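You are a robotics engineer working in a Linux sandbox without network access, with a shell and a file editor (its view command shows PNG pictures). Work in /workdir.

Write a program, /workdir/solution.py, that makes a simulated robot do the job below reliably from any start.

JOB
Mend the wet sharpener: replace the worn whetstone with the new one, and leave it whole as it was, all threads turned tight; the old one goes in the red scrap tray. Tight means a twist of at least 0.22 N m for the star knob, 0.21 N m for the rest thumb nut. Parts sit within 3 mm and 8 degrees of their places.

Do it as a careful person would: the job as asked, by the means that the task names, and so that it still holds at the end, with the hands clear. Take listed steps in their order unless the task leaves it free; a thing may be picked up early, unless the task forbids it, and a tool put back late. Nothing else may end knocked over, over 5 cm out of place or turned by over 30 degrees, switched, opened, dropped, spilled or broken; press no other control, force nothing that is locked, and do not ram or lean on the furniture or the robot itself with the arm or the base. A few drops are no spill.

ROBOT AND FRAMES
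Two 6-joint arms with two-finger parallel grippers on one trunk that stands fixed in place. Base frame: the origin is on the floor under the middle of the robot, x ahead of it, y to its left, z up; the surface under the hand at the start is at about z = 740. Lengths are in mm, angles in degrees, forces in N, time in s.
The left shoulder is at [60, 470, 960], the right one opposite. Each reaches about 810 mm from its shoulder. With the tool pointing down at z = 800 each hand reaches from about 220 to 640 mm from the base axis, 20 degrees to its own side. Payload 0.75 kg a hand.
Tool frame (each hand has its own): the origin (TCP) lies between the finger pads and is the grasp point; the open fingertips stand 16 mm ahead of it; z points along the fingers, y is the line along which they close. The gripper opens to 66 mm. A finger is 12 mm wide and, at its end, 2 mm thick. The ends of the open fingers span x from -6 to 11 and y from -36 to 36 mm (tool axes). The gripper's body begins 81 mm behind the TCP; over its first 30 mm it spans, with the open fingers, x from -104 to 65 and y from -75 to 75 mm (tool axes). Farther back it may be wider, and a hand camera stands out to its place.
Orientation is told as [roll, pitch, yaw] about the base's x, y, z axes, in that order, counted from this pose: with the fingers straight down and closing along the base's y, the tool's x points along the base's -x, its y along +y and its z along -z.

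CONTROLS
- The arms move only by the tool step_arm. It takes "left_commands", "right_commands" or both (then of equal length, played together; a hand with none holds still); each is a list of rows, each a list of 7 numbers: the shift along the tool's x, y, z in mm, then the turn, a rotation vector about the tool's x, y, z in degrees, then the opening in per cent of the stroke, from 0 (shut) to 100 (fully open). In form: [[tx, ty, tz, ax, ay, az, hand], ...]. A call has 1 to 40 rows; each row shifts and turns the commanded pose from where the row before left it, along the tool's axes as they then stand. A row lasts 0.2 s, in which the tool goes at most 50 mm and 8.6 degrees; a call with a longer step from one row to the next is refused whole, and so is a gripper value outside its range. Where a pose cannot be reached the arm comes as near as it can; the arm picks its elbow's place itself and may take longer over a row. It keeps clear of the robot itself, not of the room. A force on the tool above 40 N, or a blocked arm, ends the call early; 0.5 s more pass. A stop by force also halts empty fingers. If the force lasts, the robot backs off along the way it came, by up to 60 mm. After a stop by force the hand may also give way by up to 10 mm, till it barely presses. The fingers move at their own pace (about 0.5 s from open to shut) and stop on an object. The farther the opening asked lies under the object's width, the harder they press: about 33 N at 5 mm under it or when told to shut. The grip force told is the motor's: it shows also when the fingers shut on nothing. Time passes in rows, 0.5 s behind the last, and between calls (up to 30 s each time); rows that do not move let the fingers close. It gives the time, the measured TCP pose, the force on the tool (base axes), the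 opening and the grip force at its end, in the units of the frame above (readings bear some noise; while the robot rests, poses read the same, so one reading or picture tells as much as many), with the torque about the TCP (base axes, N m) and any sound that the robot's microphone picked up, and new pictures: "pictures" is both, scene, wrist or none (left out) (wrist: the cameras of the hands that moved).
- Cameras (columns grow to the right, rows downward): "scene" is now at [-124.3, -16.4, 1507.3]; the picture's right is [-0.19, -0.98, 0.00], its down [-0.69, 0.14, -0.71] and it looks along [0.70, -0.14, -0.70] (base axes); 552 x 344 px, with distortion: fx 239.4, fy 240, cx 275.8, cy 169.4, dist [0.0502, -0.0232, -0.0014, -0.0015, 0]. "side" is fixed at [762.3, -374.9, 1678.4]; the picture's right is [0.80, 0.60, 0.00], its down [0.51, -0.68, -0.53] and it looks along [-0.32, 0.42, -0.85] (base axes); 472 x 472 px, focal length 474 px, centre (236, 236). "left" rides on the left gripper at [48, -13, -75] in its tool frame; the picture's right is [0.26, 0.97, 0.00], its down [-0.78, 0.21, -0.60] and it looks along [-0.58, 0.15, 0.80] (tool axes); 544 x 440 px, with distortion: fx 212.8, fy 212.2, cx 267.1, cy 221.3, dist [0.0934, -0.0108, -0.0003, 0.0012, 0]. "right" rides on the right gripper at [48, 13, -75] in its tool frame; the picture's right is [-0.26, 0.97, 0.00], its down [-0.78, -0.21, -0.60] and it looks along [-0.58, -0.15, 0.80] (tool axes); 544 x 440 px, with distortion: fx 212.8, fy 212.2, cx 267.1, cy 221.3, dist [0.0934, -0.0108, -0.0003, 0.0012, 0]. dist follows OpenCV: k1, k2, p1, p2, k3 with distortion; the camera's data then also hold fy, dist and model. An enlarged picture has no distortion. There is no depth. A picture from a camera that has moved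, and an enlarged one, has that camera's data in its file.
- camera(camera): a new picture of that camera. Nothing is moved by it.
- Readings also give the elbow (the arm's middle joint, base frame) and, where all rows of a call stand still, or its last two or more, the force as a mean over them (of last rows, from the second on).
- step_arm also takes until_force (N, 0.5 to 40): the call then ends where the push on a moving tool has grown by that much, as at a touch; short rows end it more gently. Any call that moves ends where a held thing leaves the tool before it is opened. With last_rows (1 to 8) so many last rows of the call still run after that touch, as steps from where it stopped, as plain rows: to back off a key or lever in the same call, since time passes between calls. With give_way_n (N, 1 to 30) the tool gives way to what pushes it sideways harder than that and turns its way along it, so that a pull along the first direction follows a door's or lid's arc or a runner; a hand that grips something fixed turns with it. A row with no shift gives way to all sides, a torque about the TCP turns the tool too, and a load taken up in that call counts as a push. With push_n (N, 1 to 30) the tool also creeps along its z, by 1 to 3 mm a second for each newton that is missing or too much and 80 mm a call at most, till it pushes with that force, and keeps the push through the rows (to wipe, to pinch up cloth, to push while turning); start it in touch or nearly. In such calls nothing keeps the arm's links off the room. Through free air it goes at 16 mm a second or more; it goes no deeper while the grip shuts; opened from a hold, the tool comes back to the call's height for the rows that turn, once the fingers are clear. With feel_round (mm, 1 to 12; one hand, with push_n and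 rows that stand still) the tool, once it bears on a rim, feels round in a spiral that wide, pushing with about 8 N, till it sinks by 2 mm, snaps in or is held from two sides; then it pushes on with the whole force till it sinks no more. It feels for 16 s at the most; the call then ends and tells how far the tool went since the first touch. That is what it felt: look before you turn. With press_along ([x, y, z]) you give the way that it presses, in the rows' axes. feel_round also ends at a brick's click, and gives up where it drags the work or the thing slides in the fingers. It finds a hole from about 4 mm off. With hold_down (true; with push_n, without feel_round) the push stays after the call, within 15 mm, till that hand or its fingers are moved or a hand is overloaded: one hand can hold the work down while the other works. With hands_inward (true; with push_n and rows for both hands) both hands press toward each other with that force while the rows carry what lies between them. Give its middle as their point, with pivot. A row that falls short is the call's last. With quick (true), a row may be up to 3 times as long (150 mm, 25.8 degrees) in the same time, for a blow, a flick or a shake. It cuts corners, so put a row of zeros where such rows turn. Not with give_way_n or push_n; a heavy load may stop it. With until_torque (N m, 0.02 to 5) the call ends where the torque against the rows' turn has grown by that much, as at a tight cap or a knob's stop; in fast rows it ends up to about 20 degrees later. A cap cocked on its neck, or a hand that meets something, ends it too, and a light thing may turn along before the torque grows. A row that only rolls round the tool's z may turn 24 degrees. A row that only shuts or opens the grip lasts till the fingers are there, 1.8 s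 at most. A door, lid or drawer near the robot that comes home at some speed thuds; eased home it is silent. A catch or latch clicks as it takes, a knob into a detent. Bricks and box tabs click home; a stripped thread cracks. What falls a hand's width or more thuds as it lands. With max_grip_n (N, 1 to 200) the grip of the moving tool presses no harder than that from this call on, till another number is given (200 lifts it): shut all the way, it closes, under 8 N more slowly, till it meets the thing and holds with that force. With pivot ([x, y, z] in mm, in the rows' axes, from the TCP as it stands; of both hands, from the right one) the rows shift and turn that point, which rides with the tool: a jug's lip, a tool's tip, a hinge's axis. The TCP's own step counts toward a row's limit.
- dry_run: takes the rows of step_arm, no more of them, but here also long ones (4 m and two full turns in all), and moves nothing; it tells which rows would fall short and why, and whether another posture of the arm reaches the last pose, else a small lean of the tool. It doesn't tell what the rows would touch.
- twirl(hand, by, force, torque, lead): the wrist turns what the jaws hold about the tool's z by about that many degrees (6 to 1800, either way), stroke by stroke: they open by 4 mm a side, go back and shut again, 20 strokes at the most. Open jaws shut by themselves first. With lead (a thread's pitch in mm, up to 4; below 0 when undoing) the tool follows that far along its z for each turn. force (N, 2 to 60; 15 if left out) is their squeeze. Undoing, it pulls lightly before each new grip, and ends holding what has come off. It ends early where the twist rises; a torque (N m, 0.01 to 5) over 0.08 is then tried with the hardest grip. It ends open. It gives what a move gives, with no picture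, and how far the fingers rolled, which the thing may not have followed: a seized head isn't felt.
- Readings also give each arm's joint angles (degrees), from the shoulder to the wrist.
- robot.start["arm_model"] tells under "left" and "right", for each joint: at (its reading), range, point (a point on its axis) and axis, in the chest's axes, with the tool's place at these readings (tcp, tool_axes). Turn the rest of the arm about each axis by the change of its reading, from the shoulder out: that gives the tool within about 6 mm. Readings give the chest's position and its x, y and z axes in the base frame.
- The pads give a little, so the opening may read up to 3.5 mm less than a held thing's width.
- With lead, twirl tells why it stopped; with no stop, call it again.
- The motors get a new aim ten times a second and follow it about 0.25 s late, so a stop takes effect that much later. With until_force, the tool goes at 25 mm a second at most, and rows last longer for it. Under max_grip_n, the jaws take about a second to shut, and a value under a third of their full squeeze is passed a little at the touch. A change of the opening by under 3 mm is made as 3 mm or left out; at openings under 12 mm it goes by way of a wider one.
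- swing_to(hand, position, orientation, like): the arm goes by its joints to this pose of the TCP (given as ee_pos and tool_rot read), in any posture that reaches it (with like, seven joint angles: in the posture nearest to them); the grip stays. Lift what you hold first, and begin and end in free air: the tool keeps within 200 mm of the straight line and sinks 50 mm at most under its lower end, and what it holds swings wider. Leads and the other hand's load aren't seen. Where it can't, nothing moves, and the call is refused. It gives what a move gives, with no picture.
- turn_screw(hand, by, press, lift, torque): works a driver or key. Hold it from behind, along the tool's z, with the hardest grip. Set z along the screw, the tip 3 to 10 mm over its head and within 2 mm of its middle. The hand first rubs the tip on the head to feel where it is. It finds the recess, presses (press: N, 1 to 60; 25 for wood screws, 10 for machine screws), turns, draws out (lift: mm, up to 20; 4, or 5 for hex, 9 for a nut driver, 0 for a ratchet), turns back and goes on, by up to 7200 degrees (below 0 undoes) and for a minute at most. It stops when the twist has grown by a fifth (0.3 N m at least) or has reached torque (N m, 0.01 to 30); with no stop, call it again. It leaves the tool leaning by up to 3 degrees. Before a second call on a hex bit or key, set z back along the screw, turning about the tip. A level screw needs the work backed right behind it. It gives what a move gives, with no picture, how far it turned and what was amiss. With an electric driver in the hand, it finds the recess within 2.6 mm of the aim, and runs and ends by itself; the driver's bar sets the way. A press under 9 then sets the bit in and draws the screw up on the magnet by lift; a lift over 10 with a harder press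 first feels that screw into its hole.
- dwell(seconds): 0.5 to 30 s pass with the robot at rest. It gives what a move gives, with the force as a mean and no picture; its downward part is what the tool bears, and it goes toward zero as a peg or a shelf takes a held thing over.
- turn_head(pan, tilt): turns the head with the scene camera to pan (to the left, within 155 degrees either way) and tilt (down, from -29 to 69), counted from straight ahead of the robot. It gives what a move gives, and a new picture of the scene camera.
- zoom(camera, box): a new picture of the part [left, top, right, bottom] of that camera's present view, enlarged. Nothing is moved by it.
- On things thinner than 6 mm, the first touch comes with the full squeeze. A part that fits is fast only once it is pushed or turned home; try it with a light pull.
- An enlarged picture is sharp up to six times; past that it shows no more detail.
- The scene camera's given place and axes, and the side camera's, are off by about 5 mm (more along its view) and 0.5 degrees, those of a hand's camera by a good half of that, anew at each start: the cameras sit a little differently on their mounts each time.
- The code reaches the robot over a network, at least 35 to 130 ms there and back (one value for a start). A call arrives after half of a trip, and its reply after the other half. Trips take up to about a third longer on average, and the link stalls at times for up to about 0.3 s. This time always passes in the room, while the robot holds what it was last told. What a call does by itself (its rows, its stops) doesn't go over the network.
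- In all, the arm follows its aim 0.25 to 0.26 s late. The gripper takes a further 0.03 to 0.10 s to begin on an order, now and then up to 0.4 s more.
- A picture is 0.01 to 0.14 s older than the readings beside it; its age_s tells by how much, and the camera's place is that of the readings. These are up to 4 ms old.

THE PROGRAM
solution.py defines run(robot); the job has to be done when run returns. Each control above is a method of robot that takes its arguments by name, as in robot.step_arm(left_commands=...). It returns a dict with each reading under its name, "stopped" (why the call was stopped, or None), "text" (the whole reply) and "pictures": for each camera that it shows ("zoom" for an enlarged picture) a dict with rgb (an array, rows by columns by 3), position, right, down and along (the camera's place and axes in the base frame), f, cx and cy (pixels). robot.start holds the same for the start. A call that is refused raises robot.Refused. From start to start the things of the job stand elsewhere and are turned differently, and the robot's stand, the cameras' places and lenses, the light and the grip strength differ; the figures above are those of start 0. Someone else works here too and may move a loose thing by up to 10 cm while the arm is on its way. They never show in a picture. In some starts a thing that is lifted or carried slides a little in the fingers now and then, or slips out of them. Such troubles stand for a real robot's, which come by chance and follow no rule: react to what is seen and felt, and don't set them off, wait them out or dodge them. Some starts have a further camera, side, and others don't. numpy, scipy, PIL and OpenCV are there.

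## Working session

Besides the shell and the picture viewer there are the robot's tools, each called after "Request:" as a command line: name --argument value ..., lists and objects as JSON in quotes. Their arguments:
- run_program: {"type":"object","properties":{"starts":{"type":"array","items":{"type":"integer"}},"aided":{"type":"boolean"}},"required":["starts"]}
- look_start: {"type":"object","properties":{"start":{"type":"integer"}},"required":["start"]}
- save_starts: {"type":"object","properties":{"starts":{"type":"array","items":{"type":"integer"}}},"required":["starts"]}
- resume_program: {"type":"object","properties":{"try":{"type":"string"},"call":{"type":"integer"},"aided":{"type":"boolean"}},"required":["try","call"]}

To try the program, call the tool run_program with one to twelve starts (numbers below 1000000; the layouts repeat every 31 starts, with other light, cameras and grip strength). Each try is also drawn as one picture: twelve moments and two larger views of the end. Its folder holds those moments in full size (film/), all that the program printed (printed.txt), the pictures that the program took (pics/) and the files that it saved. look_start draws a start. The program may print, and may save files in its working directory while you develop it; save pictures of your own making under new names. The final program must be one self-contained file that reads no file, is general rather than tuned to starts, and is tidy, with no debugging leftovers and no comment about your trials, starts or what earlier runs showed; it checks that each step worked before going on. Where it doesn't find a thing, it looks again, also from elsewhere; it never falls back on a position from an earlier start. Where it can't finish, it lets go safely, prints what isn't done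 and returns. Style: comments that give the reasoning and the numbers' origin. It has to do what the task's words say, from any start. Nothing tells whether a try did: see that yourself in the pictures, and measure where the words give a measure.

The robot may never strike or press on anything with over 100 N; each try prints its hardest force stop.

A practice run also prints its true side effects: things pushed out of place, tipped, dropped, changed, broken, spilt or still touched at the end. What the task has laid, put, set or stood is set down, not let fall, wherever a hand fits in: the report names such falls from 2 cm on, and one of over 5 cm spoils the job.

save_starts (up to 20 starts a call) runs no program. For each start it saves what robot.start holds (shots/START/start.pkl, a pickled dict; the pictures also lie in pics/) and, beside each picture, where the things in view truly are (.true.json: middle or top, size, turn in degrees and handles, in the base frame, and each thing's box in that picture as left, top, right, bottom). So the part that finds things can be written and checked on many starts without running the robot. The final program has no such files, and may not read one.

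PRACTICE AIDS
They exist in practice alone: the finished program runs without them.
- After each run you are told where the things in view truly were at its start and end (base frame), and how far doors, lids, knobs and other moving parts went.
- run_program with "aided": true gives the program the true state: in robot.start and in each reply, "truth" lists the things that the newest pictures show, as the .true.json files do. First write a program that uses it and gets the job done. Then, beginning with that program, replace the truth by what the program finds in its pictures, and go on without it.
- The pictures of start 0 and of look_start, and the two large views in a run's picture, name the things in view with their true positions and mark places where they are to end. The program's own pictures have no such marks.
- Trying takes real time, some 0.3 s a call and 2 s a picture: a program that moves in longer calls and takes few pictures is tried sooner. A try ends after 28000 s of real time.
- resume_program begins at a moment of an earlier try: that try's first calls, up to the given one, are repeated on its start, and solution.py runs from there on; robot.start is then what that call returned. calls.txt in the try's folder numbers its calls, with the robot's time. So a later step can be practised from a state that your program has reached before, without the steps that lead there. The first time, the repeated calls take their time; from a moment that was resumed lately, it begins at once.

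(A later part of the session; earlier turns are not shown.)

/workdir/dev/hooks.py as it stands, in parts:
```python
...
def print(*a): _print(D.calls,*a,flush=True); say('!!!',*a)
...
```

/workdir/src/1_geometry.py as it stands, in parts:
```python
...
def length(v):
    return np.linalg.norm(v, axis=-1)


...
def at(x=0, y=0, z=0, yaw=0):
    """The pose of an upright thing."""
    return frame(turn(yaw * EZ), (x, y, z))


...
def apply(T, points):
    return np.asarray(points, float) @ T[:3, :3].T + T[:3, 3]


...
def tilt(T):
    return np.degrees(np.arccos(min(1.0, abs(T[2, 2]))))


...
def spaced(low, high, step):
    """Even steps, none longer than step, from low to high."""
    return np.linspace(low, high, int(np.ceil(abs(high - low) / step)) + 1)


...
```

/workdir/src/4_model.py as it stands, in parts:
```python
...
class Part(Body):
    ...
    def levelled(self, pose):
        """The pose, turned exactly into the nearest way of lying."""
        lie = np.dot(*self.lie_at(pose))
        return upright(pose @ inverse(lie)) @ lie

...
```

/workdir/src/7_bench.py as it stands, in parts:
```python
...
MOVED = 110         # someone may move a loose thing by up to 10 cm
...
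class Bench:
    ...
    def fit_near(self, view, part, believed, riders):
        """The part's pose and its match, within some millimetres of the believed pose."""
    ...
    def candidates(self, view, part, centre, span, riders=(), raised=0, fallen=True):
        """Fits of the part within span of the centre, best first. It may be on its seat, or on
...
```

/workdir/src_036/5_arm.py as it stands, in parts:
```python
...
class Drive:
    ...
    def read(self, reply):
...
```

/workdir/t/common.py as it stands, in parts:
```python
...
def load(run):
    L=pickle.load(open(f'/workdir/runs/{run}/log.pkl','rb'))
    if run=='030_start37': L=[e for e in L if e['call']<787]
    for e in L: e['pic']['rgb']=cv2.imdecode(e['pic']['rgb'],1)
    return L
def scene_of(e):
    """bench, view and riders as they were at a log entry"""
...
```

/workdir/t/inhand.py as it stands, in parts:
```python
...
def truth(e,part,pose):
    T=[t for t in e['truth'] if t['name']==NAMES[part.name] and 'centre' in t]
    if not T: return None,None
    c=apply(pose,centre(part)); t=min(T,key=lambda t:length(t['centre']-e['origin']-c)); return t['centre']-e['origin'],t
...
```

```bash
cd /workdir && cat src/6_*.py
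```

```text
class Hand:
    """An arm that moves in the sharpener's frame, calibrated by its own camera.

    The calibration has 18 numbers: the errors of the six joint readings, of the camera's mount
    (shift and turn) and of the sharpener's place before the robot (shift and turn).
    """

    REACH = 593         # from shoulder to wrist; at 606 the arm is straight and cannot steer
    EASY = 575          # farther out, each row's jitter lets the hand bob by several mm

    def __init__(self, robot, side, bench):
        self.drive, self.bench = Drive(robot, side), bench
        self.arm = self.drive.arm
        self.mount = inverse(self.arm.pose(self.drive.q)) @ View(robot.start["pictures"][side]).told
        self.errors = np.zeros(18)
        self.doubt = variances(3 * [1], 3 * [2], 3 * [3], 3 * [0.5], 3 * [10], 0.2, 0.2, 1)
        self.knows_fingers = self.calibrated = False
        # The part in the hand, and its pose in the tool's frame: as gripped, and as last seen.
        self.held = self.gripped = self.inhand = None

    # ---- where the hand is

    def base(self, errors):
        return shifted(self.bench.robot_base, errors[12:], ORIGIN)

    def pose_at(self, q, errors):
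        return self.base(errors) @ self.arm.pose(q + errors[:6])

    def eye(self, errors):
        return shifted(self.mount, errors[6:12], self.mount[:3, 3])

    def camera(self, errors):
        return self.pose_at(self.drive.q, errors) @ self.eye(errors)

    @property
    def tool(self):
        return self.pose_at(self.drive.q, self.errors)

    @property
    def point(self):
        """The point of the tool that has to be exact: a held part's base, else the pads."""
        return self.inhand[:3, 3] if self.held else PADS

    def joints(self, tool):
        q = self.arm.joints(inverse(self.base(self.errors)) @ tool) - self.errors[:6]
        return (q + 180) % 360 - 180

    def wrist(self, tool):
        return self.arm.wrist(inverse(self.base(self.errors)) @ tool)

    def within_reach(self, tool):
        """The pose, leaned toward the shoulder by as much as the arm needs to get there. Each
        degree gives 3.5 mm. Threads bear about 3 degrees, so from 2 on the arm stretches too."""
        axis = self.bench.robot_base[:3, :3] @ unit(np.cross(self.wrist(tool), EZ))
        pivot = apply(tool, self.point)
        reach = self.REACH + np.clip(0.7 * (length(self.wrist(tool)) - self.REACH - 7), 0, 7)
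        for _ in range(60):
            excess = length(self.wrist(tool)) - reach
            if excess < 0.05:
                break
            tool = shifted(tool, np.r_[ORIGIN, axis * min(excess / 3.5, 3)], pivot)
        return tool

    def strain(self, tool, part, rise, reliefs):
        """How awkward it is to hold the part with the tool there and to lift it by rise; infinite
        if that is out of reach, or if the hand would come too near to something."""
        slack = 3 if self.held else 0       # a grip never comes out quite as it was planned
        stretch = length(self.wrist(up(tool, rise)))
        radius = length((self.wrist(tool) + self.arm.shoulder)[:2])
        # A lean makes up for 12 mm of reach; near the base's axis the wrist would meet the trunk.
        if stretch > self.REACH + 12 + slack or radius < 265:
            return np.inf
        tool = self.within_reach(tool) if stretch > self.REACH else tool
        q, points = self.joints(tool), apply(up(tool, slack), hand_points(part.opening))
        blocked, *near = (relief.clearance(points) < 0 for relief in reliefs)
        if blocked or np.minimum(q - self.arm.LOW, self.arm.HIGH - q).min() < 8 - slack:
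            return np.inf
        # The camera looks along the tool's -x, and had best face the sharpener.
        averted = 1 + unit(tool[:2, 0]) @ unit((MIDDLE - tool[:3, 3])[:2])
        cramped = max(0, 260 - length(self.wrist(tool)[:2])) / 15
        # A finger in a stone's bore cannot keep far from the spindle, but should miss it.
        grazing = 8 - length(points[points[:, 2] < SPINDLE_TOP + slack, :2]).min(initial=8)
        return (tilt(tool) / 10 + 1.2 * averted + 3 * sum(near) + cramped + abs(q[5]) / 200
                + max(0, stretch - 550) / 20 + max(0, stretch - self.REACH) + grazing / 3)

    # ---- looking

    def riders(self):
        """The fingers and what they hold."""
        held = [Body(self.held.shapes, self.inhand)] if self.held else []
        return [body.moved(self.tool) for body in [fingers(self.drive.gap), *held]]

    def learn(self, predict, seen, noise):
        """Correct the calibration by a pose that was seen; predict gives it for any errors."""
        before = self.errors
        for _ in range(2):
            expected = predict(self.errors)
            slope = np.transpose([offset(predict(self.errors + 0.01 * e), expected) / 0.01
                                  for e in np.eye(18)])
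            self.errors, doubt = kalman(before, self.doubt, slope, offset(seen, expected)
                                        + slope @ (self.errors - before), noise)
        self.doubt = doubt

    def see_fingers(self, view):
        """The fingertips fix the camera's place on the gripper."""
        view.pose = self.eye(self.errors)
        # Glints show edges within the black fingers that could be taken for their outline.
        view.lab[..., 0] = np.maximum(view.lab[..., 0], 22)
        shifts = [frame(place=p) for p in lattice(*3 * [spaced(-12, 12, 1.5)])]
        pose, found = fit(view, finger_ends(self.drive.gap), [], shifts,
                          variances(3 * [3], 3 * [0.02]))
        if found.share > 0.7:
            def pads(camera):
                return frame(place=apply(inverse(camera), PADS))
            self.learn(lambda errors: pads(self.eye(errors)), pads(inverse(pose) @ view.pose),
                       variances(0.2, 0.2, 0.3, 3 * [1]))
            self.knows_fingers = True

    def look(self):
        """Take a picture, and calibrate the hand by what it shows of the sharpener."""
        picture = self.drive.picture()
        if not self.knows_fingers and not self.held:
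            self.see_fingers(View(picture))
        view = View(picture)
        # The errors change a little with the posture.
        self.doubt += variances(6 * [0.03], np.zeros(6), 3 * [0.2], ORIGIN)
        view.pose = self.camera(self.errors)
        landmarks = self.bench.landmarks()
        others = self.riders() + [p for p in self.bench.lying(self.held) if p not in landmarks]
        if self.calibrated:
            found = aim_camera(view, landmarks, others, 0, variances(3 * [3], 3 * [1]))
        else:
            found = aim_camera(view, landmarks, others, 7, variances(3 * [8], 3 * [2]))
        if found.share > 0.55 and found.count > 60:
            self.learn(self.camera, view.pose, found.covariance + variances(3 * [0.15], 3 * [0.04]))
            self.calibrated = True
        view.pose = self.camera(self.errors)
        return view

    def see_held(self, view):
        """Find how the part sits in the fingers. One picture tells its distance badly, so it is
        taken to be where it was gripped, unless it has clearly slid down or swivelled."""
        if not self.holds():
            raise Trouble(f"the {self.held.name} has slipped out of the fingers")
        tool, axes = self.tool, np.kron(np.eye(2), self.tool[:3, :3])
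        body = Body(self.held.shapes, tool @ self.gripped)
        firm = axes @ variances(0.7, 0.4, 0.7, 0.7, 1, 2 if self.held.tight else 1) @ axes.T

        def trial(changes, covariance):
            moves = [shifted(np.eye(4), change, apply(tool, PADS)) for change in changes]
            return fit(view, body, self.riders()[:1], moves, covariance)

        pose, found = trial(lattice([0], [0], spaced(-9, 1.5, 1.5), [0], [0], [0]),
                            firm + variances(0, 0, 4, ORIGIN))
        if found.share < 0.55:
            changes = lattice(spaced(-6, 6, 1.5), [0], spaced(-3, 9, 1.5), [0],
                              spaced(-12, 12, 4), [0])
            other, loose = trial(changes @ axes.T, axes @ variances(4, 1, 5, 2, 8, 3) @ axes.T)
            if loose.share > 0.75:
                pose, found = other, loose
        if found.share < 0.45:      # it may not stand out against a shadow
            return
        if apart(pose, body.pose, 3, 4):
            self.gripped = inverse(tool) @ pose
        else:
            pose, _ = trial([np.zeros(6)], firm)
        self.inhand = inverse(tool) @ pose

    # ---- moving

    def straight(self, start, goal, step):
        """Joint angles along a straight line, eased at both ends; step is the top speed per row."""
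        change, pivot = offset(goal, start, self.point), apply(start, self.point)
        count = max(length(change[:3]) / step, length(change[3:]) / 6)
        return [self.joints(self.within_reach(shifted(start, share * change, pivot)))
                for share in eased(count)]

    def move(self, goal, step=12, free=True):
        self.drive.follow(self.straight(self.tool, goal, step), free)

    def miss(self, goal):
        return offset(self.within_reach(goal), self.tool, self.point)

    def settle(self, goal, tolerance):
        """Go to a pose in free air, and correct till the point is that near to its place."""
        far = 0
        for _ in range(8):
            miss = self.miss(goal)
            # Height and lean matter less, and a stretched arm cannot keep them any better.
            if length(miss[:2]) < tolerance and abs(miss[2]) < 2.2 and length(miss[3:]) < 1.2:
                return
            far = far + 1 if length(miss[:3]) > 5 else 0
            if far > 4:
                raise Trouble("something holds the hand back")
            self.move(goal, step=6)

    def slide(self, line, start, end, step, way=EZ):
        """Take the tool from one height over a pose to another, where something may guide or
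        stop its load. Tells whether it kept up; 3.5 mm of lag press with about 10 N."""
        for goal in (up(line, height, way) for height in spaced(start, end, step)[1:]):
            for _ in range(3):      # jitter alone can leave it behind, but not time after time
                self.move(goal, step=3, free=False)
                if np.sign(end - start) * self.miss(goal)[:3] @ way < 3.5:
                    break
            else:
                return False
        return True

    def travel(self, goal):
        """Go up, across and straight down to the goal, as low as clears everything."""
        start, relief = self.tool, self.bench.relief(self.held, 14, [SPINDLE])
        points = hand_points(self.drive.gap if self.held else Drive.STROKE)
        if self.held:
            points = np.vstack([points, apply(self.inhand, self.held.points)])
        for level in np.arange(min(start[2, 3], goal[2, 3]), 400, 10):
            here, there = (up(T, max(0, level - T[2, 3])) for T in (start, goal))
            a, b = (self.joints(self.within_reach(T)) for T in (here, there))
            count = max(length(there[:3, 3] - here[:3, 3]) / 40, np.abs(b - a)[3:].max() / 8)
            across = [a + share * (b - a) for share in eased(count)]
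            if all(relief.clearance(apply(self.pose_at(q, self.errors), points)) > 12
                   for q in across):
                self.drive.follow(self.straight(start, here, 25) + across)
                if there[2, 3] > goal[2, 3]:
                    self.move(goal, step=20)
                return
        raise GiveUp("there is no free way for the hand")

    def withdraw(self):
        self.travel(self.pose_at(self.arm.idle, self.errors))

    # ---- holding

    def shut_on(self, part):
        self.drive.set_jaws(0)
        if abs(self.drive.gap - part.width) > 3.5:
            self.drive.set_jaws(part.opening)
            raise Trouble(f"the fingers missed the {part.name}")

    def take(self, part, grip):
        self.shut_on(part)
        self.gripped = self.inhand = inverse(self.tool) @ part.pose
        self.gripped[1, 3] = inverse(grip)[1, 3]        # the pads have centred it
        self.held, part.untouched, part.fallen = part, False, False
        self.drive.bear(part.weight, apply(self.inhand, part.middle))

    def holds(self):
        return self.held and abs(self.drive.gap - self.held.width) < 5

    def let_go(self):
        """Leave the weight to what is under the part, so that the arm doesn't spring, and open."""
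        part, self.held = self.held, None
        part.pose = self.tool @ self.inhand
        self.drive.bear(0)
        self.drive.set_jaws(part.opening)
        part.cramped = False
```

```bash
cd /workdir && cat src/7_*.py
```

```text
# ------------------------------------------------------------------------------------ the bench

MOVED = 110         # someone may move a loose thing by up to 10 cm
CLEAR = 0.78        # shadows and grooves can match up to three quarters of a small part's outline


def merit(fitted):
    """The points of a fit that found an edge, less a part of those that did not."""
    _, found = fitted
    return found.count * found.share


def fixed(found):
    """A piece of a straight edge matches anywhere along it, and so does not fix a place."""
    return np.linalg.eigvalsh(found.covariance[:2, :2]).max() < 2.5 ** 2


def distinct(fits):
    """The poses of the fits that match best, one for each place."""
    poses = []
    for pose, found in sorted(fits, key=lambda fitted: -fitted[1].share):
        if found.share > 0.5 and found.count > 13 and all(
                length((pose - other)[:2, 3]) > 25 for other in poses):
            poses.append(pose)
    return poses


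class Bench:
    """What is known of the sharpener and the loose things round it."""

    def __init__(self, robot):
        self.robot = robot
        # The base frame's pose: level, and as the head's camera with its mounting error has it.
        self.robot_base = self.head_base = None
        self.scene = None
        self.feeder, self.rest = make_feeder(), make_rest()
        self.nuts = [*map(make_nut, ("left", "right"), POSTS, ((-98, 270), (-98, 232)))]
        self.knob, self.flange = make_knob(), make_flange()
        self.worn, self.new, self.tray = make_worn_stone(), make_new_stone(), make_tray()
        self.in_the_way = [self.feeder, *self.nuts, self.rest, self.knob, self.flange]
        self.parts = [*self.in_the_way, self.worn, self.new, self.tray]
        self.fixtures = [SHARPENER, LEAFLET]
        self.barred = []        # places where something unseen has been felt

    def lying(self, but):
        return [part for part in self.parts if part is not but and part.pose is not None]

    def landmarks(self):
        return [SHARPENER, SPINDLE, *(part for part in self.parts if part.untouched)]

    def relief(self, but, margin, more=()):
        return Relief([*self.fixtures, *more, *map(Part.enclosed, self.lying(but))], margin)

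    def free_poses(self, part, spots, turns, margin, reserved=()):
        """Spot by spot, the poses in which the part would lie on the board or the housing, clear
        of all else by the margin. What is over 30 mm high is passed on a longer way down and may
        be tipped over, so it gets three times the margin."""
        ground = self.relief(part, 0)
        near, far = (self.relief(part, k * margin, [*reserved, *self.barred]) for k in (1, 3))
        for (x, y, _), level in zip(spots, ground.under(spots)):
            for pose in (at(x, y, level) @ turned for turned in turns if level in (0, DECK)):
                points = apply(pose, part.points)
                if (near.under(points).max() <= level and far.under(points).max() <= level + 30
                        and (ground.under(points) == level).mean() > 0.8):
                    yield pose

    def stands(self, part, sign):
        """Free places for the part, each with a price for its distance from the part's usual
        stand on that side."""
        usual = np.array([*part.stand, 0]) * (1, sign, 1)
        ways = lattice(spaced(-240, 240, 4), spaced(-200, 200, 8), [0])
        turns = [at(yaw=yaw) for yaw in range(0, 360 if part.period == 360 else 1, 90)]
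        # The stands of the larger parts that are still to come off are kept free.
        reserved = [Body(other.shapes, at(other.stand[0], sign * other.stand[1]))
                    for other in (self.rest, self.flange) if other.untouched and other is not part]
        poses = self.free_poses(part, usual + ways[np.argsort(length(ways))], turns, 4, reserved)
        return [(length(pose[:2, 3] - usual[:2]) / 3, pose @ spin)
                for pose in islice(poses, 250) for spin in part.spins]

    def stands_free(self, part):
        """Whether the part stands upright where it is in nothing's way."""
        spot, yaw = part.pose[:3, 3], heading(part.pose[:, 0])
        return any(length(offset(pose, part.pose)) < 5
                   for pose in self.free_poses(part, spot[None], [at(yaw=yaw)], 0))

    # ---- finding things

    def find_sharpener(self):
        """Fix the sharpener's frame by the head's camera. The robot faces the table, so the
        search covers what the arms can reach, with the board at about the height of the table."""
        for pan, tilt_down in ((0, 50), (20, 45), (-20, 55)):
            view = View(self.robot.turn_head(pan=pan, tilt=tilt_down)["pictures"]["scene"])
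            guesses = likely_poses(view, SHARPENER.shapes, np.array([430, 0, BOARD_HEIGHT]),
                                   (180, 330), [at(yaw=yaw) for yaw in range(-24, 25, 6)])
            pose, found = max((fit(view, Body(SHARPENER.shapes, guess), [], [np.eye(4)],
                                   variances(10, 10, 5, 0.4, 0.4, 3)) for guess in guesses),
                              key=lambda result: result[1].count)
            if found.share < 0.4:
                continue
            self.scene, self.head_base = view, inverse(pose)
            view.pose = self.head_base @ view.told
            close = self.overview(MIDDLE, (200, 420))
            found = aim_camera(close, self.landmarks(), [], 1, variances(3 * [5], 3 * [0.4]))
            if found.share > 0.45:
                self.head_base = close.pose @ inverse(close.told)
                self.robot_base = inverse(upright(inverse(self.head_base)))
                return
        raise GiveUp("the sharpener is not to be seen")

    def overview(self, centre, span):
        """An enlarged picture from the head, of the table within span of the centre."""
        corners = centre * (1, 1, 0) + lattice(*((-half, half) for half in span), (0, 90))
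        pixels = self.scene.project(corners)
        box = np.clip([pixels.min(0), pixels.max(0)], 0, self.scene.size).astype(int)
        view = View(self.robot.zoom(camera="scene", box=box.ravel().tolist())["pictures"]["zoom"])
        view.pose = self.head_base @ view.told
        return view

    def fit_near(self, view, part, believed, riders):
        """The part's pose and its match, within some millimetres of the believed pose."""
        yaws = ((-8, 0, 8) if toppled(believed) else spaced(-36, 36, 9) if part.period == 72
                else (-4, 0, 4) if part.period else (0,))

        def trial(pose, spread, lean):
            shifts = (spaced(-2 * s, 2 * s, 1.5) if s > 1 else [0] for s in spread)
            moves = [shifted(np.eye(4), np.array([*shift, 0, 0, yaw]), pose[:3, 3])
                     for *shift, yaw in lattice(*shifts, yaws)]
            return fit(view, Body(part.shapes, pose), self.cover(part, riders), moves,
                       variances(spread, lean, lean, max(yaws) + 0.1))

        # One picture tells a small thing's distance badly. So it is taken to be centred on its
        # spindle or stud, or to lie on what is under it, unless that fits clearly worse.
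        pose, relief = part.levelled(believed), self.relief(part, 0)
        if part.guided(pose):
            pose[:2, 3], spread = part.seat[:2, 3], (0.5, 0.5, 3)
        else:
            ground = np.median(relief.under(apply(pose, part.points)))
            pose, spread = up(pose, ground - part.lowest(pose)), (3, 3, 0.8)
        pose, found = trial(pose, spread, 1)
        leans = part.fallen and apart(pose, believed, 4, 4)     # on something, as last seen
        if found.share < 0.75 or leans:
            other, loose = trial(believed, (3, 3, 2), 3)
            lead = 0.03 if leans else 0.2
            if loose.share > found.share + lead and part.sunk(other, relief) < 5:
                return other, loose
        return pose, found

    def locate(self, view, part, riders=()):
        pose, found = self.fit_near(view, part, part.pose, riders)
        if part.fallen and found.share < 0.85:      # how it lies may show better from here
            fits = self.candidates(view, part, apply(part.pose, part.middle), (8, 8), riders)
            if fits and fits[0][1].share > found.share + 0.12:
                pose, found = fits[0]
        if part is self.feeder:
            pose = self.by_spout(view, pose, riders)
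        return (self.has_colour(view, part, pose, riders)
                and self.accept(part, pose, found, 0.4 if toppled(pose) else 0.5))

    def by_spout(self, view, pose, riders):
        """The feeder's pose, turned to where its thin spout shows: all else of it looks alike
        from four sides, and outweighs the spout in a match."""
        def blue_edges(T):
            bottle, spout = Body(self.feeder.shapes[:2], T), Body(self.feeder.shapes[2:3], T)
            outline = Outline(view, [spout], self.cover(self.feeder, [*riders, bottle]))
            return len(outline.points) and (outline.nearby_edges(view, 2)[1][:, 0] > 0.5).sum()

        turned = max((pose @ at(yaw=yaw) for yaw in (90, 180, 270)), key=blue_edges)
        return turned if blue_edges(turned) > blue_edges(pose) + 3 else pose

    def has_colour(self, view, part, pose, riders):
        """Edges alone can be had by chance, as among the worn stone's grooves."""
        points, others = apply(pose, part.core), self.cover(part, riders)
        points = points[view.shows(points) & ~hidden(view.eye, points, others, 1, 5)]
        return len(points) > 2 and view.coloured(points[None], part.colour)[0] >= part.colour.share

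    def candidates(self, view, part, centre, span, riders=(), raised=0, fallen=True):
        """Fits of the part within span of the centre, best first. It may be on its seat, or on
        whatever else is there; if it has fallen, it may lie in any way."""
        relief, others = self.relief(part, 0), self.cover(part, riders)
        feet, wide = part.points[::len(part.points) // 100 + 1], max(span) > 50
        fine = np.clip(np.degrees(4 * view.pixel_size(centre) / part.radius), 4, 15)
        step = 15 if wide and not part.period else fine
        twins = [nut for nut in self.nuts if part in self.nuts and nut is not part]
        fits = []

        def sift(turned, places):
            points = apply(turned, feet)
            ground = relief.under((places[:, None] + points).reshape(-1, 3))
            heights = ground.reshape(len(places), -1) - points[:, 2]
            places[:, 2] = heights.max(1) + raised
            # It must be borne on every side of its middle, as nearly as the few lies allow.
            bearing = heights > heights.max(1, keepdims=True) - 3 - part.radius / 6
            borne = (bearing @ (points @ compass(1, 1)[1].T > -part.radius / 8)).all(1)
            share = view.coloured(places[:, None] + apply(turned, part.core), part.colour)
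            return places[borne & (share > 0.7 * part.colour.share)]

        def consider(pose, found):
            if self.has_colour(view, part, pose, riders) and all(
                    length((pose - twin.pose)[:2, 3]) > twin.radius for twin in twins):
                # A wrong lie can match well too: often by sinking into the ground, and, as it
                # shows more of its edges, by a fifth more points than the upright one.
                doubt = (1 + (part.sunk(pose, relief) / 4) ** 2) * (1.2 if pose[2, 2] < 0.99 else 1)
                fits.append((pose, found._replace(count=found.count / doubt)))

        if part.seat is not None and (abs(part.seat[:2, 3] - centre[:2]) < span).all():
            consider(*self.fit_near(view, part, up(part.seat, 3), riders))
        for lie in part.lies if fallen else part.lies[:1]:
            # From afar only the place matters, and a lean that lifts the rim by 14 mm hardly shows.
            if wide and 1 < np.radians(tilt(lie)) * part.radius < 14:
                continue
            turns = [at(yaw=yaw) @ lie for yaw in self.yaws(part, lie, step)]
            covariance = variances(6, 6, 3, 5, 5, 5 if len(turns) > 1 else 0.1)
            for guess in likely_poses(view, part.shapes, centre, span, turns, sift):
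                body = Body(part.shapes, guess)
                consider(*fit(view, body, others, [np.eye(4)], covariance, (9, 5, 3)))
            if wide and any(found.share > 0.88 and found.count > 25 for _, found in fits):
                break
        return sorted(fits, key=merit, reverse=True)

    def yaws(self, part, lie, step):
        """The ways that the part may point when it lies like that."""
        if part is self.rest:       # both ends look alike; it is taken to have turned least
            return heading(part.pose[:, 0]) + np.arange(-90, 90, step)
        return np.arange(0, (part.period or 1) if tilt(lie) < 1 else 360, step)

    def board_candidates(self, part, **options):
        """As candidates, from the head: on each half of the board and the table round it."""
        fits = []
        for centre in np.array([(20.0, 220, 0), (20, -220, 0)]):
            view = self.overview(centre, (210, 260))
            fits += self.candidates(view, part, centre, (180, 230), **options)
        return sorted(fits, key=merit, reverse=True)

    def choose(self, part, fits, share=0.55, count=14):
        return bool(fits) and self.accept(part, *fits[0], share, count)

    def neighbours(self, part, place):
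        """The loose things that someone could have moved into the way of the part at that place."""
        return [thing for thing in self.lying(part)
                if not (part.guided(place) or thing.guided(thing.pose))
                and length((thing.pose - place)[:2, 3]) < thing.radius + part.radius + MOVED]

    def any_moved(self, view, things, riders):
        """Whether any of the things is seen to have left its place, and is found at another."""
        before = [thing.pose[:3, 3] for thing in things]
        for thing, centre in zip(things, before):
            if len(Outline(view, [thing], self.cover(thing, riders)).points) < 20:
                continue
            pose, found = self.fit_near(view, thing, thing.pose, riders)
            if found.share < 0.45:
                fits = self.candidates(view, thing, centre, 2 * [MOVED], riders, fallen=False)
                self.choose(thing, [one for one in fits if fixed(one[1])], CLEAR, 30)
            elif thing is self.tray and fixed(found):       # the head has seen it only roughly
                self.accept(thing, pose, found, CLEAR)
        return any(length(thing.pose[:3, 3] - centre) > 8 for thing, centre in zip(things, before))

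    def cover(self, part, riders):
        return [*riders, SHARPENER, SPINDLE, *self.lying(part)]

    @staticmethod
    def accept(part, pose, found, share, count=14):
        if found.share < share or found.count < count:
            return False
        # A slight tilt is the match's error: the part stands on something level.
        level = part.levelled(pose)
        part.pose = pose if length(offset(pose, level)[3:]) > 3 else level
        return True

    def search_board(self, part, raised=0):
        if not self.choose(part, self.board_candidates(part, raised=raised, fallen=False)):
            raise Trouble(f"the {part.name} is not to be seen")

    def find_new_stone(self):
        self.search_board(self.new, BATTENS.top)
        self.fixtures.append(Body([BATTENS], at(*self.new.pose[:2, 3])))
```

```bash
cd /workdir && cat src/8_*.py
```

```text
# -------------------------------------------------------------------------------------- the job

PITCH = 1.25        # of the M8 threads
LOOSE = 7           # a nut or the knob is free, and rests on its thread's start, this far up
STROKE = 288        # four lobes of the knob; the wrist has 350 degrees
# A bore catches its pin from about 1.2 mm off. After a miss, the aim goes round in two rings,
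# each beginning along the tool's x, where its camera is least sure.
RETRIES = [(0, 0), (0, 0), (1.4, 0), (-1.4, 0), (0, 1.3), (0, -1.3),
           (2.6, 0), (-2.6, 0), (1.4, 2), (-1.4, -2), (1.4, -2), (-1.4, 2)]


class Job:
    def __init__(self, robot):
        self.bench = Bench(robot)
        self.hands = [Hand(robot, side, self.bench) for side in ("left", "right")]
        self.hand = None        # the one over the board; the other waits
        self.part = None        # the one that it works on
        self.tried = []         # the tool's poses that this step has used

    def steps(self):
        """The steps in the leaflet's order, each as its words, its method and any arguments."""
        bench = self.bench
        yield "find the sharpener", self.survey
        yield "find the scrap tray", bench.search_board, bench.tray
        yield "find the new stone", bench.find_new_stone
        for hand in self.hands:
            yield f"calibrate the {hand.drive.side} hand", self.calibrate, hand
        for part in bench.in_the_way:
            yield f"take off the {part.name}", self.lay_aside, part
        yield "put the worn stone in the scrap tray", self.scrap, bench.worn
        for part in [bench.new, *reversed(bench.in_the_way)]:
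            if part.tight:
                yield f"fit and tighten the {part.name}", self.fasten, part
            else:
                yield f"fit the {part.name}", self.refit, part

    def persist(self, words, method, *arguments):
        self.tried = []
        for attempt in range(6):
            try:
                if attempt:
                    self.recover()
                return method(*arguments)
            except Trouble as trouble:
                print(f"Trying to {words}: {trouble}.")
        raise GiveUp("no attempt worked")

    def recover(self):
        """After a trouble, lay aside what the hand holds for a fresh grip, get the hand clear, and
        see afresh where and how the part lies."""
        hand, part = self.hand, self.part
        if hand and hand.holds():
            # If no stand will do, it goes back where it came from.
            self.put(part, lambda hand: self.stands(part)(hand) + [(99, part.pose)])
        elif hand and hand.held:
            hand.let_go()
        elif hand:
            hand.drive.set_jaws(np.clip(hand.drive.gap + 8, hand.drive.opening, Drive.STROKE))
        if hand:
            hand.move(up(hand.tool, 30), free=False)
        if part:
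            self.search(part)

    def finish(self):
        """Leave both hands empty and clear of the work."""
        hand = self.hand
        if hand and not hand.holds():
            self.part = None
        try:
            if hand and (hand.held or hand.drive.opening == 0):
                self.persist("let go", self.recover)
        except GiveUp:
            if hand.held:       # lower it till something bears it
                hand.slide(hand.tool, 0, TABLE - hand.tool[2, 3], 4)
                hand.let_go()
        self.use(None)

    # ---- getting ready

    def survey(self):
        for drive in (hand.drive for hand in self.hands):
            way = drive.arm.idle - drive.q
            drive.follow([drive.q + share * way for share in eased(np.abs(way).max() / 4)])
        self.bench.find_sharpener()

    def use(self, hand):
        if self.hand not in (None, hand):
            self.hand.withdraw()
        self.hand = hand

    def calibrate(self, hand):
        """Look at the sharpener from well above it. Turning the hand between the looks tells the
        errors of the arm from those of the camera's mount."""
        self.use(hand)
        for x, y, z, yaw in ((-80, 100, 235, -35), (-90, 20, 220, 25), (-10, 140, 215, -90)):
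            hand.travel(down((x, y * hand.arm.sign, z), yaw * hand.arm.sign))
            hand.look()
        if not (hand.calibrated and hand.knows_fingers):
            raise Trouble("its camera does not make out the sharpener and the fingers")

    # ---- choosing hand, grip and place
    # Places are given as a function of the hand: a list of prices and poses, cheapest first.

    def stands(self, part):
        return lambda hand: self.bench.stands(part, hand.arm.sign)

    def clearings(self, part, lie, places):
        """Places all over the board for the part to lie like that, priced by how well a hand
        could go on from there: to turn it farther up, or else to take it to the places."""
        reliefs, places = self.reliefs(part), lru_cache(places)
        if toppled(lie):
            onward = [(hand, grip) for hand, grip in product(self.hands, part.spare)
                      if max((T @ grip)[2, 2] for T in (lie, part.next_lie(lie))) < -0.6]
        else:
            onward = [(hand, grip) for hand, grip in product(self.hands, part.grips)
                      if self.best_place(hand, part, grip, places(hand), reliefs)[0] < np.inf]
        spots = lattice(spaced(-90, 150, 24), spaced(-360, 360, 24), [0])
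        turns = [at(yaw=yaw) @ lie for yaw in range(0, 360, 30)]
        priced = [(min(hand.strain(pose @ grip, part, 6, reliefs) for hand, grip in onward), pose)
                  for pose in self.bench.free_poses(part, spots, turns, 6) if onward]
        priced = sorted((pair for pair in priced if pair[0] < np.inf), key=first)
        return lambda hand: priced

    def reliefs(self, part):
        """The map that the hand must clear, and two with wider margins that it had better."""
        held = self.hand and self.hand.held
        return [self.bench.relief(part, margin) for margin in (0 if held else 2, 4, 9)]

    def effort(self, hand, tool, *circumstances):
        """The strain, and a price for each time that the pose has been used before: what has to be
        done again had better be done in another way."""
        return (hand.strain(tool, *circumstances)
                + 2.5 * sum(not apart(tool, past, 35, 35) for past in self.tried))

    def best_place(self, hand, part, grip, places, reliefs):
        best, choice = np.inf, None
        for price, pose in places:
            if price > best:
                break
            price += self.effort(hand, pose @ grip, part, part.guided(pose) + 6, reliefs)
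            if price < best:
                best, choice = price, pose
        return best, choice

    def plan(self, part, places):
        """The hand and the grip that best take the part to one of the places; None if neither
        hand reaches both ends. The part's pose is spun to the like-looking one that is meant."""
        reliefs, best, choice = self.reliefs(part), np.inf, None
        starts, places = part.alike(part.pose), lru_cache(places)
        usual = not (part.overturned or part.cramped)
        for hand, grip in product(self.hands, part.grips if usual else part.spare):
            price, start = self.best_place(hand, part, grip, starts, reliefs)
            if price < best:
                price += self.best_place(hand, part, grip, places(hand), reliefs)[0]
                price += hand is not self.hand
            if price < best:
                best, choice, part.pose = price, (hand, grip), start
        return choice

    # ---- finding a part

    def regard(self, part, distance, span):
        """Point a hand at the part's place from that far, and tell what may be the part."""
        centre = apply(part.pose, part.middle)
        centre[2] = self.bench.relief(part, 6).under(centre[None])[0] + part.middle[2]
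        reliefs = self.reliefs(None)
        tools = [down(centre, yaw, pitch) @ frame(place=-distance * EZ)
                 for yaw in range(0, 360, 30) for pitch in range(-40, 41, 10)]
        price, hand, tool = min(
            ((self.effort(hand, tool, part, 0, reliefs) + 3 * (hand is not self.hand), hand, tool)
             for hand, tool in product(self.hands, tools)), key=first)
        if price == np.inf:
            return []
        self.use(hand)
        self.tried.append(tool)
        hand.drive.opening = Drive.STROKE
        hand.travel(tool)
        return self.bench.candidates(hand.look(), part, centre, 2 * [span], hand.riders())

    def search(self, part):
        """Find a part that has fallen or been moved: roughly from high over its last place, or
        else from the head; then from close by, which shows how it lies. A match that isn't clear
        counts only if it stays the best."""
        last, seen, part.fallen = part.pose, [], True
        for from_head in (False, True):
            if from_head:
                self.use(None)
            fits = self.bench.board_candidates(part) if from_head else self.regard(part, 170, MOVED)
            for guess in distinct(fits)[:3]:
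                part.pose = guess
                fits = self.regard(part, min(170, 30 + 2 * part.radius), 20)
                if self.bench.choose(part, fits, CLEAR):
                    return
                seen += fits[:1]
            part.pose = last
        if not self.bench.choose(part, sorted(seen, key=lambda fitted: -fitted[1].share)):
            raise Trouble(f"the {part.name} is not to be seen")

    def find(self, part):
        """Look at the part. Tells whether it and the things round it were where they were left."""
        bench, view, riders = self.bench, self.hand.look(), self.hand.riders()
        if bench.locate(view, part, riders):
            return not bench.any_moved(view, bench.neighbours(part, part.pose), riders)
        self.search(part)
        return False

    # ---- carrying

    def hover(self, part, places):
        """Bring a hand over the part, till it lies where the grip was planned. Returns that."""
        self.part = part
        for _ in range(4):
            choice = self.plan(part, places)
            if choice is None:
                return None
            hand, grip = choice
            self.use(hand)
            hand.drive.opening = part.opening
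            self.tried.append(part.pose @ grip)
            hand.travel(up(part.pose @ grip, part.height + 12, part.way))
            if self.find(part):
                miss = hand.miss(up(part.pose @ grip, part.height + 12, part.way))
                if (length(miss.reshape(2, 3)) < 9).all():
                    return grip
        raise Trouble("it does not lie where it was seen")

    def pick(self, part, places):
        """Take the part and lift it free. False if no hand can take it to the places."""
        if part.threaded:
            self.undo(part)
        grip = self.hover(part, places)
        if grip is None:
            return False
        hand = self.hand
        hand.settle(up(part.pose @ grip, part.height + 6, part.way), 1.5)
        if not hand.slide(part.pose @ grip, part.height + 6, 4, 12, part.way):
            raise Trouble("the fingers came down on something")
        seen = self.bench.locate(hand.look(), part, hand.riders())
        if not seen or (length(hand.miss(part.pose @ grip).reshape(2, 3)) > 14).any():
            raise Trouble("it is not between the fingers")
        hand.settle(part.pose @ grip, 0.9)
        hand.take(part, grip)
        start = hand.tool
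        if not hand.slide(start, 0, part.guided(part.pose) + 7, 5):
            hand.move(start, free=False)
            hand.let_go()
            part.threaded = bool(part.tight and part.guided(part.pose))
            raise Trouble("it does not come free")
        return True

    def approach(self, part, places):
        """Bring the held part close over the best of the places, and return that. It stays higher
        than the loose things round there till a look has shown that none has been moved."""
        hand, bench = self.hand, self.bench
        for _ in range(5):
            _, place = self.best_place(hand, part, inverse(hand.inhand), places(hand),
                                       self.reliefs(part))
            if place is None:
                break
            things = bench.neighbours(part, place)
            height = 14 + max([part.guided(place)]
                              + [(thing.pose - place)[2, 3] + thing.height for thing in things])
            self.tried.append(place @ inverse(hand.inhand))
            hand.travel(up(self.tried[-1], height))
            view = hand.look()
            hand.see_held(view)
            if bench.any_moved(view, things, hand.riders()):
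                continue
            # The part may hide a low thing that has been moved under it, so it feels its way.
            line = place @ inverse(hand.inhand)
            if not things or height < 27:
                return place
            hand.move(up(line, 27))
            if hand.slide(line, 27, 6, 7):
                return place
            bench.barred.append(Body(part.shapes, place))
            hand.move(up(line, height), free=False)
        raise Trouble("the hand cannot get it there as it holds it")

    def put(self, part, places):
        """Set the held part down at the best of the places, and see where it has come to lie."""
        hand = self.hand
        place = self.approach(part, places)
        depth = part.guided(place)
        for retry in RETRIES if depth else RETRIES[:2]:
            aim = frame(place=apply(at(yaw=heading(hand.tool[:, 0])), (*retry, 0))) @ place
            hand.settle(up(aim @ inverse(hand.inhand), depth + 5), 1.5)
            if depth:
                hand.see_held(hand.look())
                hand.settle(up(aim @ inverse(hand.inhand), depth + 4), 0.8)
            # The last step presses lightly, so that the part surely stands before it is let go.
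            line = aim @ inverse(hand.inhand)
            hand.slide(line, depth + 4, -1.5, 3.5)
            if hand.miss(line)[2] > (-2.5 if depth else -4):
                break
            hand.slide(hand.tool, 0, hand.miss(line)[2] + depth + 6, 5)
        else:
            raise Trouble("it does not go down into its place")
        hand.let_go()
        hand.slide(hand.tool, 0, part.height + 12, 15)
        self.find(part)

    def bring(self, part, places):
        """Tells whether a hand could take the part to one of the places, and has done so."""
        if not self.pick(part, places):
            return False
        self.put(part, places)
        return True

    def carry(self, part, places):
        """Bring the part to the places, if need be by way of others: a toppled one is turned up
        a quarter turn at a time, and from a clearing another grip or hand may reach farther. As
        a last resort the hand tries every grip, with the fingers less wide."""
        for _ in range(8):
            lie = part.lie_at(part.pose)[0] if part.overturned else np.eye(4)
            if part.overturned:
                if self.bring(part, self.clearings(part, part.next_lie(lie), places)):
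                    continue
            elif self.bring(part, places):
                if not toppled(part.pose):
                    return
                continue
            if not self.bring(part, self.clearings(part, lie, places)):
                if part.cramped:
                    break
                part.cramped = True
        raise GiveUp(f"neither hand can bring the {part.name} to its place")

    def lay_aside(self, part):
        if not self.bench.stands_free(part):
            self.carry(part, self.stands(part))

    def scrap(self, part):
        tray = self.bench.tray
        self.carry(part, lambda hand: part.alike(up(tray.pose, TRAY_FLOOR)))
        inside = apply(inverse(tray.pose), part.pose[:3, 3])
        if np.abs(inside[:2]).max() > 26 or tilt(part.pose) > 6:
            raise Trouble("it does not lie flat in the tray")

    def refit(self, part):
        place = up(part.seat, LOOSE if part.tight else 0)
        if not part.sits(place):
            self.carry(part, lambda hand: part.alike(place))
        if not part.sits(place):
            raise Trouble("it does not sit in its place")

    def fasten(self, part):
        if not part.threaded:
            self.refit(part)
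        self.tighten(part)

    # ---- threads

    def over_thread(self, part):
        """Bring a hand round the part, with its wrist in the middle of its range. Returns the
        tool's pose there; it is the same at any height of the part, as the pads are long enough."""
        centre = up(part.seat, min(part.grips, key=tilt)[2, 3])[:3, 3]
        # The hand at work keeps on, unless it would be much stretched and the other one less so.
        hand = min(self.hands, key=lambda hand: (
            max(Hand.EASY, length(hand.wrist(down(centre)))) + 2 * (hand is not self.hand)))
        self.part = part

        def axis():
            yaws = heading(part.pose[:, 0]) + 90 + np.arange(0, 360, 36)
            poses = [hand.within_reach(down(centre, yaw)) for yaw in yaws]
            return min(poses, key=lambda pose: abs(hand.joints(pose)[5]))

        def go_over():
            self.use(hand)
            hand.drive.opening = part.opening
            hand.travel(up(axis(), part.height + 12))

        go_over()
        if not self.find(part):
            go_over()
        if length((part.pose - part.seat)[:2, 3]) > 3 or toppled(part.pose):
            part.threaded = False
            raise Trouble("it is not on its thread")
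        if tilt(axis()) > 6:
            raise GiveUp(f"neither hand can stand straight over the {part.name}")
        hand.settle(up(axis(), part.height + 8), 1.5)
        if not hand.slide(axis(), part.height + 8, 2, 12):
            raise Trouble("the fingers came down on something")
        hand.look()
        part.untouched = False
        return axis()

    def angle(self, axis):
        """How far the hand is turned about the thread."""
        hand = self.hand
        return hand.arm.sign * (hand.joints(axis) - hand.drive.q)[5]

    def wind(self, axis, angle):
        """Turn the open hand to that angle about the thread, and centre it there. It turns a
        little higher up, or a finger might dip beside the tool rest and pull the hand aside."""
        hand, goal = self.hand, axis @ at(yaw=angle)
        hand.move(up(axis @ at(yaw=self.angle(axis)), 6), free=False)
        stopped = hand.drive.roll(angle - self.angle(axis), until_torque=0.25)
        if stopped or length(hand.miss(goal)[:2]) > 12:
            raise Trouble("a finger caught on something")
        hand.settle(goal, 1.0)

    def stroke(self, part, axis, way, **options):
        """One turn of the wrist with the part. Tells whether the twist ended it."""
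        drive = self.hand.drive
        self.wind(axis, -way * STROKE / 2)
        self.hand.shut_on(part)
        stopped = drive.roll(way * STROKE, **options)
        if abs(drive.gap - part.width) > 5:
            raise Trouble("it has slipped out of the fingers")
        drive.set_jaws(part.opening)
        return stopped

    def risen(self, part, axis):
        """How far the part stands over its seat, as seen from just above it."""
        self.wind(axis, 0)
        self.hand.slide(axis, 0, part.height + 12, 15)
        self.find(part)
        rise = (part.pose - part.seat)[2, 3]
        part.threaded = rise < LOOSE - 2
        return rise

    def undo(self, part):
        axis = self.over_thread(part)
        turns = max(0, part.seat[2, 3] + LOOSE - part.pose[2, 3]) / PITCH + 1
        for _ in range(int(np.ceil(turns * 360 / STROKE))):
            self.stroke(part, axis, -1)
        part.pose = at(*part.seat[:3, 3] + LOOSE * EZ, heading(part.pose[:, 0]))
        self.risen(part, axis)
        if part.threaded:
            raise Trouble("it has not come up its thread")

    def tighten(self, part):
        axis = self.over_thread(part)
        hand, drive = self.hand, self.hand.drive
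        # A stop comes a quarter of a second late, so the last turn before the seat goes slowly.
        # In quick rows the wrist's own drag can show as 0.12 N m.
        part.threaded = True
        quick = ((part.pose - part.seat)[2, 3] / PITCH - 0.8) * 360 / STROKE
        for count in range(int(quick) + 5):
            if self.stroke(part, axis, 1, step=24 if count + 1 < quick else 8, until_torque=0.22):
                break
        # Grip afresh with room to turn on, a whole number of the knob's lobes back.
        self.wind(axis, self.angle(axis) % 72 - 72)
        drive.roll(-6)
        drive.roll(6, step=2)
        friction, twists = drive.twist, []
        hand.shut_on(part)
        # The twist grows by about 0.02 N m a degree, till the pads slip at about 0.35.
        while len(twists) < 25 and max(twists, default=0) < 1.5 * part.tight:
            drive.roll(2)
            twists.append(friction - drive.twist)
        drive.relax()
        drive.set_jaws(part.opening)
        part.pose = at(*part.seat[:3, 3], heading(part.pose[:, 0]))
        if self.risen(part, axis) > 2.5 or max(twists) < 1.15 * part.tight:
            raise Trouble("it is not tight on its seat")


def run(robot):
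    job = Job(robot)
    steps = list(job.steps())
    try:
        while steps:
            job.persist(*steps[0])
            steps.pop(0)
    except (GiveUp, robot.Refused) as reason:
        print(f"Giving up: {reason}. Not done: {'; '.join(step[0] for step in steps)}.")
    try:
        job.finish()
    except (GiveUp, Trouble, robot.Refused) as reason:
        print(f"The hand is not clear of the work: {reason}.")
```

```bash
cd /workdir && cat t/sub.py && cat t/inhand.py | head -60 && ls runs | tail -40 && df -h /workdir /tmp | cat
```

```text
def sub(f,a,b,n=1):
    import glob
    f=glob.glob(f'/workdir/src/{f}_*.py')[0] if isinstance(f,int) else f
    s=open(f).read(); assert s.count(a)>=1,(f,a); assert n!=1 or s.count(a)==1,('many',f,a); open(f,'w').write(s.replace(a,b))
# true place of held parts in the (believed) tool frame against the pose believed at the grip
exec(open('/workdir/t/common.py').read())
NAMES={'drip feeder':'drip feeder','left thumb nut':'rest thumb nut','right thumb nut':'rest thumb nut','tool rest':'tool rest','star knob':'star knob','stone flange':'stone flange','worn stone':'worn whetstone','new stone':'new whetstone','scrap tray':'red scrap tray'}
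P={p.name:p for p in Bench(None).parts}
def centre(part): return np.array([-22 if 'feeder' in part.name else 0,0,part.height/2])
def truth(e,part,pose):
    T=[t for t in e['truth'] if t['name']==NAMES[part.name] and 'centre' in t]
    if not T: return None,None
    c=apply(pose,centre(part)); t=min(T,key=lambda t:length(t['centre']-e['origin']-c)); return t['centre']-e['origin'],t
if __name__=='__main__':
  for run in sys.argv[1:]:
    first=None; out=[]
    for e in load(run):
        if not e.get('held'): first=None; continue
        p=P[e['held']]
        new=first is None
        if new: first=e['inhand']
        c,t=truth(e,p,e['tool']@e['inhand'])
        if c is None: continue
        true=apply(inverse(e['tool']),c); d=true-apply(first,centre(p)); f=apply(e.get('inhand2',e['inhand']),centre(p))-true
        if new: out.append(f"{e['call']} {p.name[:12]:12s} true-grip {d.round(1)} tilt {t['tilt']} fit-true {f.round(1)}")
    print(run); print('  '+'\n  '.join(out))
033_start86
033_start87
033_start88
034_start100
034_start101
034_start102
034_start103
034_start105
034_start106
034_start107
034_start111
034_start112
034_start114
034_start115
034_start116
035_start106
036_start120
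036_start121
036_start122
036_start123
036_start124
036_start125
036_start126
036_start127
036_start128
036_start132
036_start133
036_start136
037_start140
037_start141
037_start142
037_start143
037_start144
037_start145
037_start146
037_start147
037_start148
037_start149
037_start150
037_start151
Filesystem      Size  Used Avail Use% Mounted on
/dev/vda        252G  7.7G   74G  10% /
/dev/vda        252G  7.7G   74G  10% /
```

```bash
cd /workdir && cat > t/len2.py <<'EOF'
exec(open('/workdir/t/inhand.py').read().split("if __name__")[0])
from collections import defaultdict
import time
R=defaultdict(list)
n=0
for run in [os.path.basename(r) for r in sorted(glob.glob('/workdir/runs/'+sys.argv[1])) if os.path.exists(r+'/log.pkl')]:
    for e in load(run):
        if e['kind']!='look' or e['held'] or e['gap']>30: continue
        for name,pose,ok in e.get('seen',[])[:1]:
            if name!='tool rest' or not ok or pose[2,3]>10 or tilt(pose)>3: continue
            b,v,Q,riders=scene_of(e); p=Q[name]; c,t=truth(e,p,pose)
            if c is None: continue
            n+=1
            if n%2: continue
            true=at(*(c-apply(pose,p.middle))[:2])@p.levelled(pose)
            for off in (0,12,-29,60,-95):
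                p.pose=true@at(1,off)
                q,f=b.fit_near(v,p,p.pose,riders)
                t0=time.time()
                fits=[b.fit_near(v,p,q@at(y=w),riders) for w in spaced(-MOVED,MOVED,10)]
                q2,f2=max(fits,key=lambda x:x[1].share)
                q4,f4=max(fits,key=merit)
                t1=time.time()
                fits=b.candidates(v,p,apply(p.pose,p.middle),2*[MOVED],riders,fallen=False)
                q3,f3=fits[0] if fits else (q,f)
                t2=time.time()
                er=lambda q:length((q-true)[:2,3])
                R[off].append((f.share,er(q),f2.share,er(q2),f4.share,er(q4),f3.share,er(q3),t1-t0,t2-t1,e['tool'][2,3]))
pickle.dump(dict(R),open('/tmp/len_%s.pkl'%sys.argv[2],'wb'))
np.set_printoptions(linewidth=200,suppress=True,precision=2)
for off in R:
    print(off); print(np.array(R[off]))
EOF
export OMP_NUM_THREADS=1; (timeout 500 python t/len2.py "036_start12[0-5]" a > /tmp/la.txt 2>&1 &  timeout 500 python t/len2.py "037_start14[0-4]" b > /tmp/lb.txt 2>&1; wait); cat /tmp/la.txt /tmp/lb.txt
```

```text
(no output)
```

```bash
cd /workdir && python - <<'EOF'
s=open('t/len2.py').read()
s=s.replace("t1-t0,t2-t1,e['tool'][2,3]))\n","t1-t0,t2-t1,e['tool'][2,3])); print(run,e['call'],off,np.round(R[off][-1],2).tolist(),flush=True)\n")
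s=s.replace("for off in (0,12,-29,60,-95)","for off in (0,12,-29,70)").replace("if n%2: continue","if n%3: continue")
open('t/len2.py','w').write(s)
EOF
export OMP_NUM_THREADS=1; (timeout 150 python t/len2.py "036_start12[0-5]" a > /tmp/la.txt 2>&1 &  timeout 150 python t/len2.py "037_start14[0-4]" b > /tmp/lb.txt 2>&1; wait); cat /tmp/la.txt /tmp/lb.txt
```

```text
036_start120 679 0 [0.94, 0.1, 0.94, 0.1, 0.94, 0.1, 0.95, 0.07, 8.33, 100.73, 28.41]
037_start141 291 0 [0.89, 0.7, 0.89, 0.71, 0.89, 0.71, 0.89, 0.73, 9.9, 47.96, 57.61]
037_start141 291 12 [0.86, 4.56, 0.9, 1.49, 0.9, 1.49, 0.9, 0.73, 8.16, 41.26, 57.61]
```

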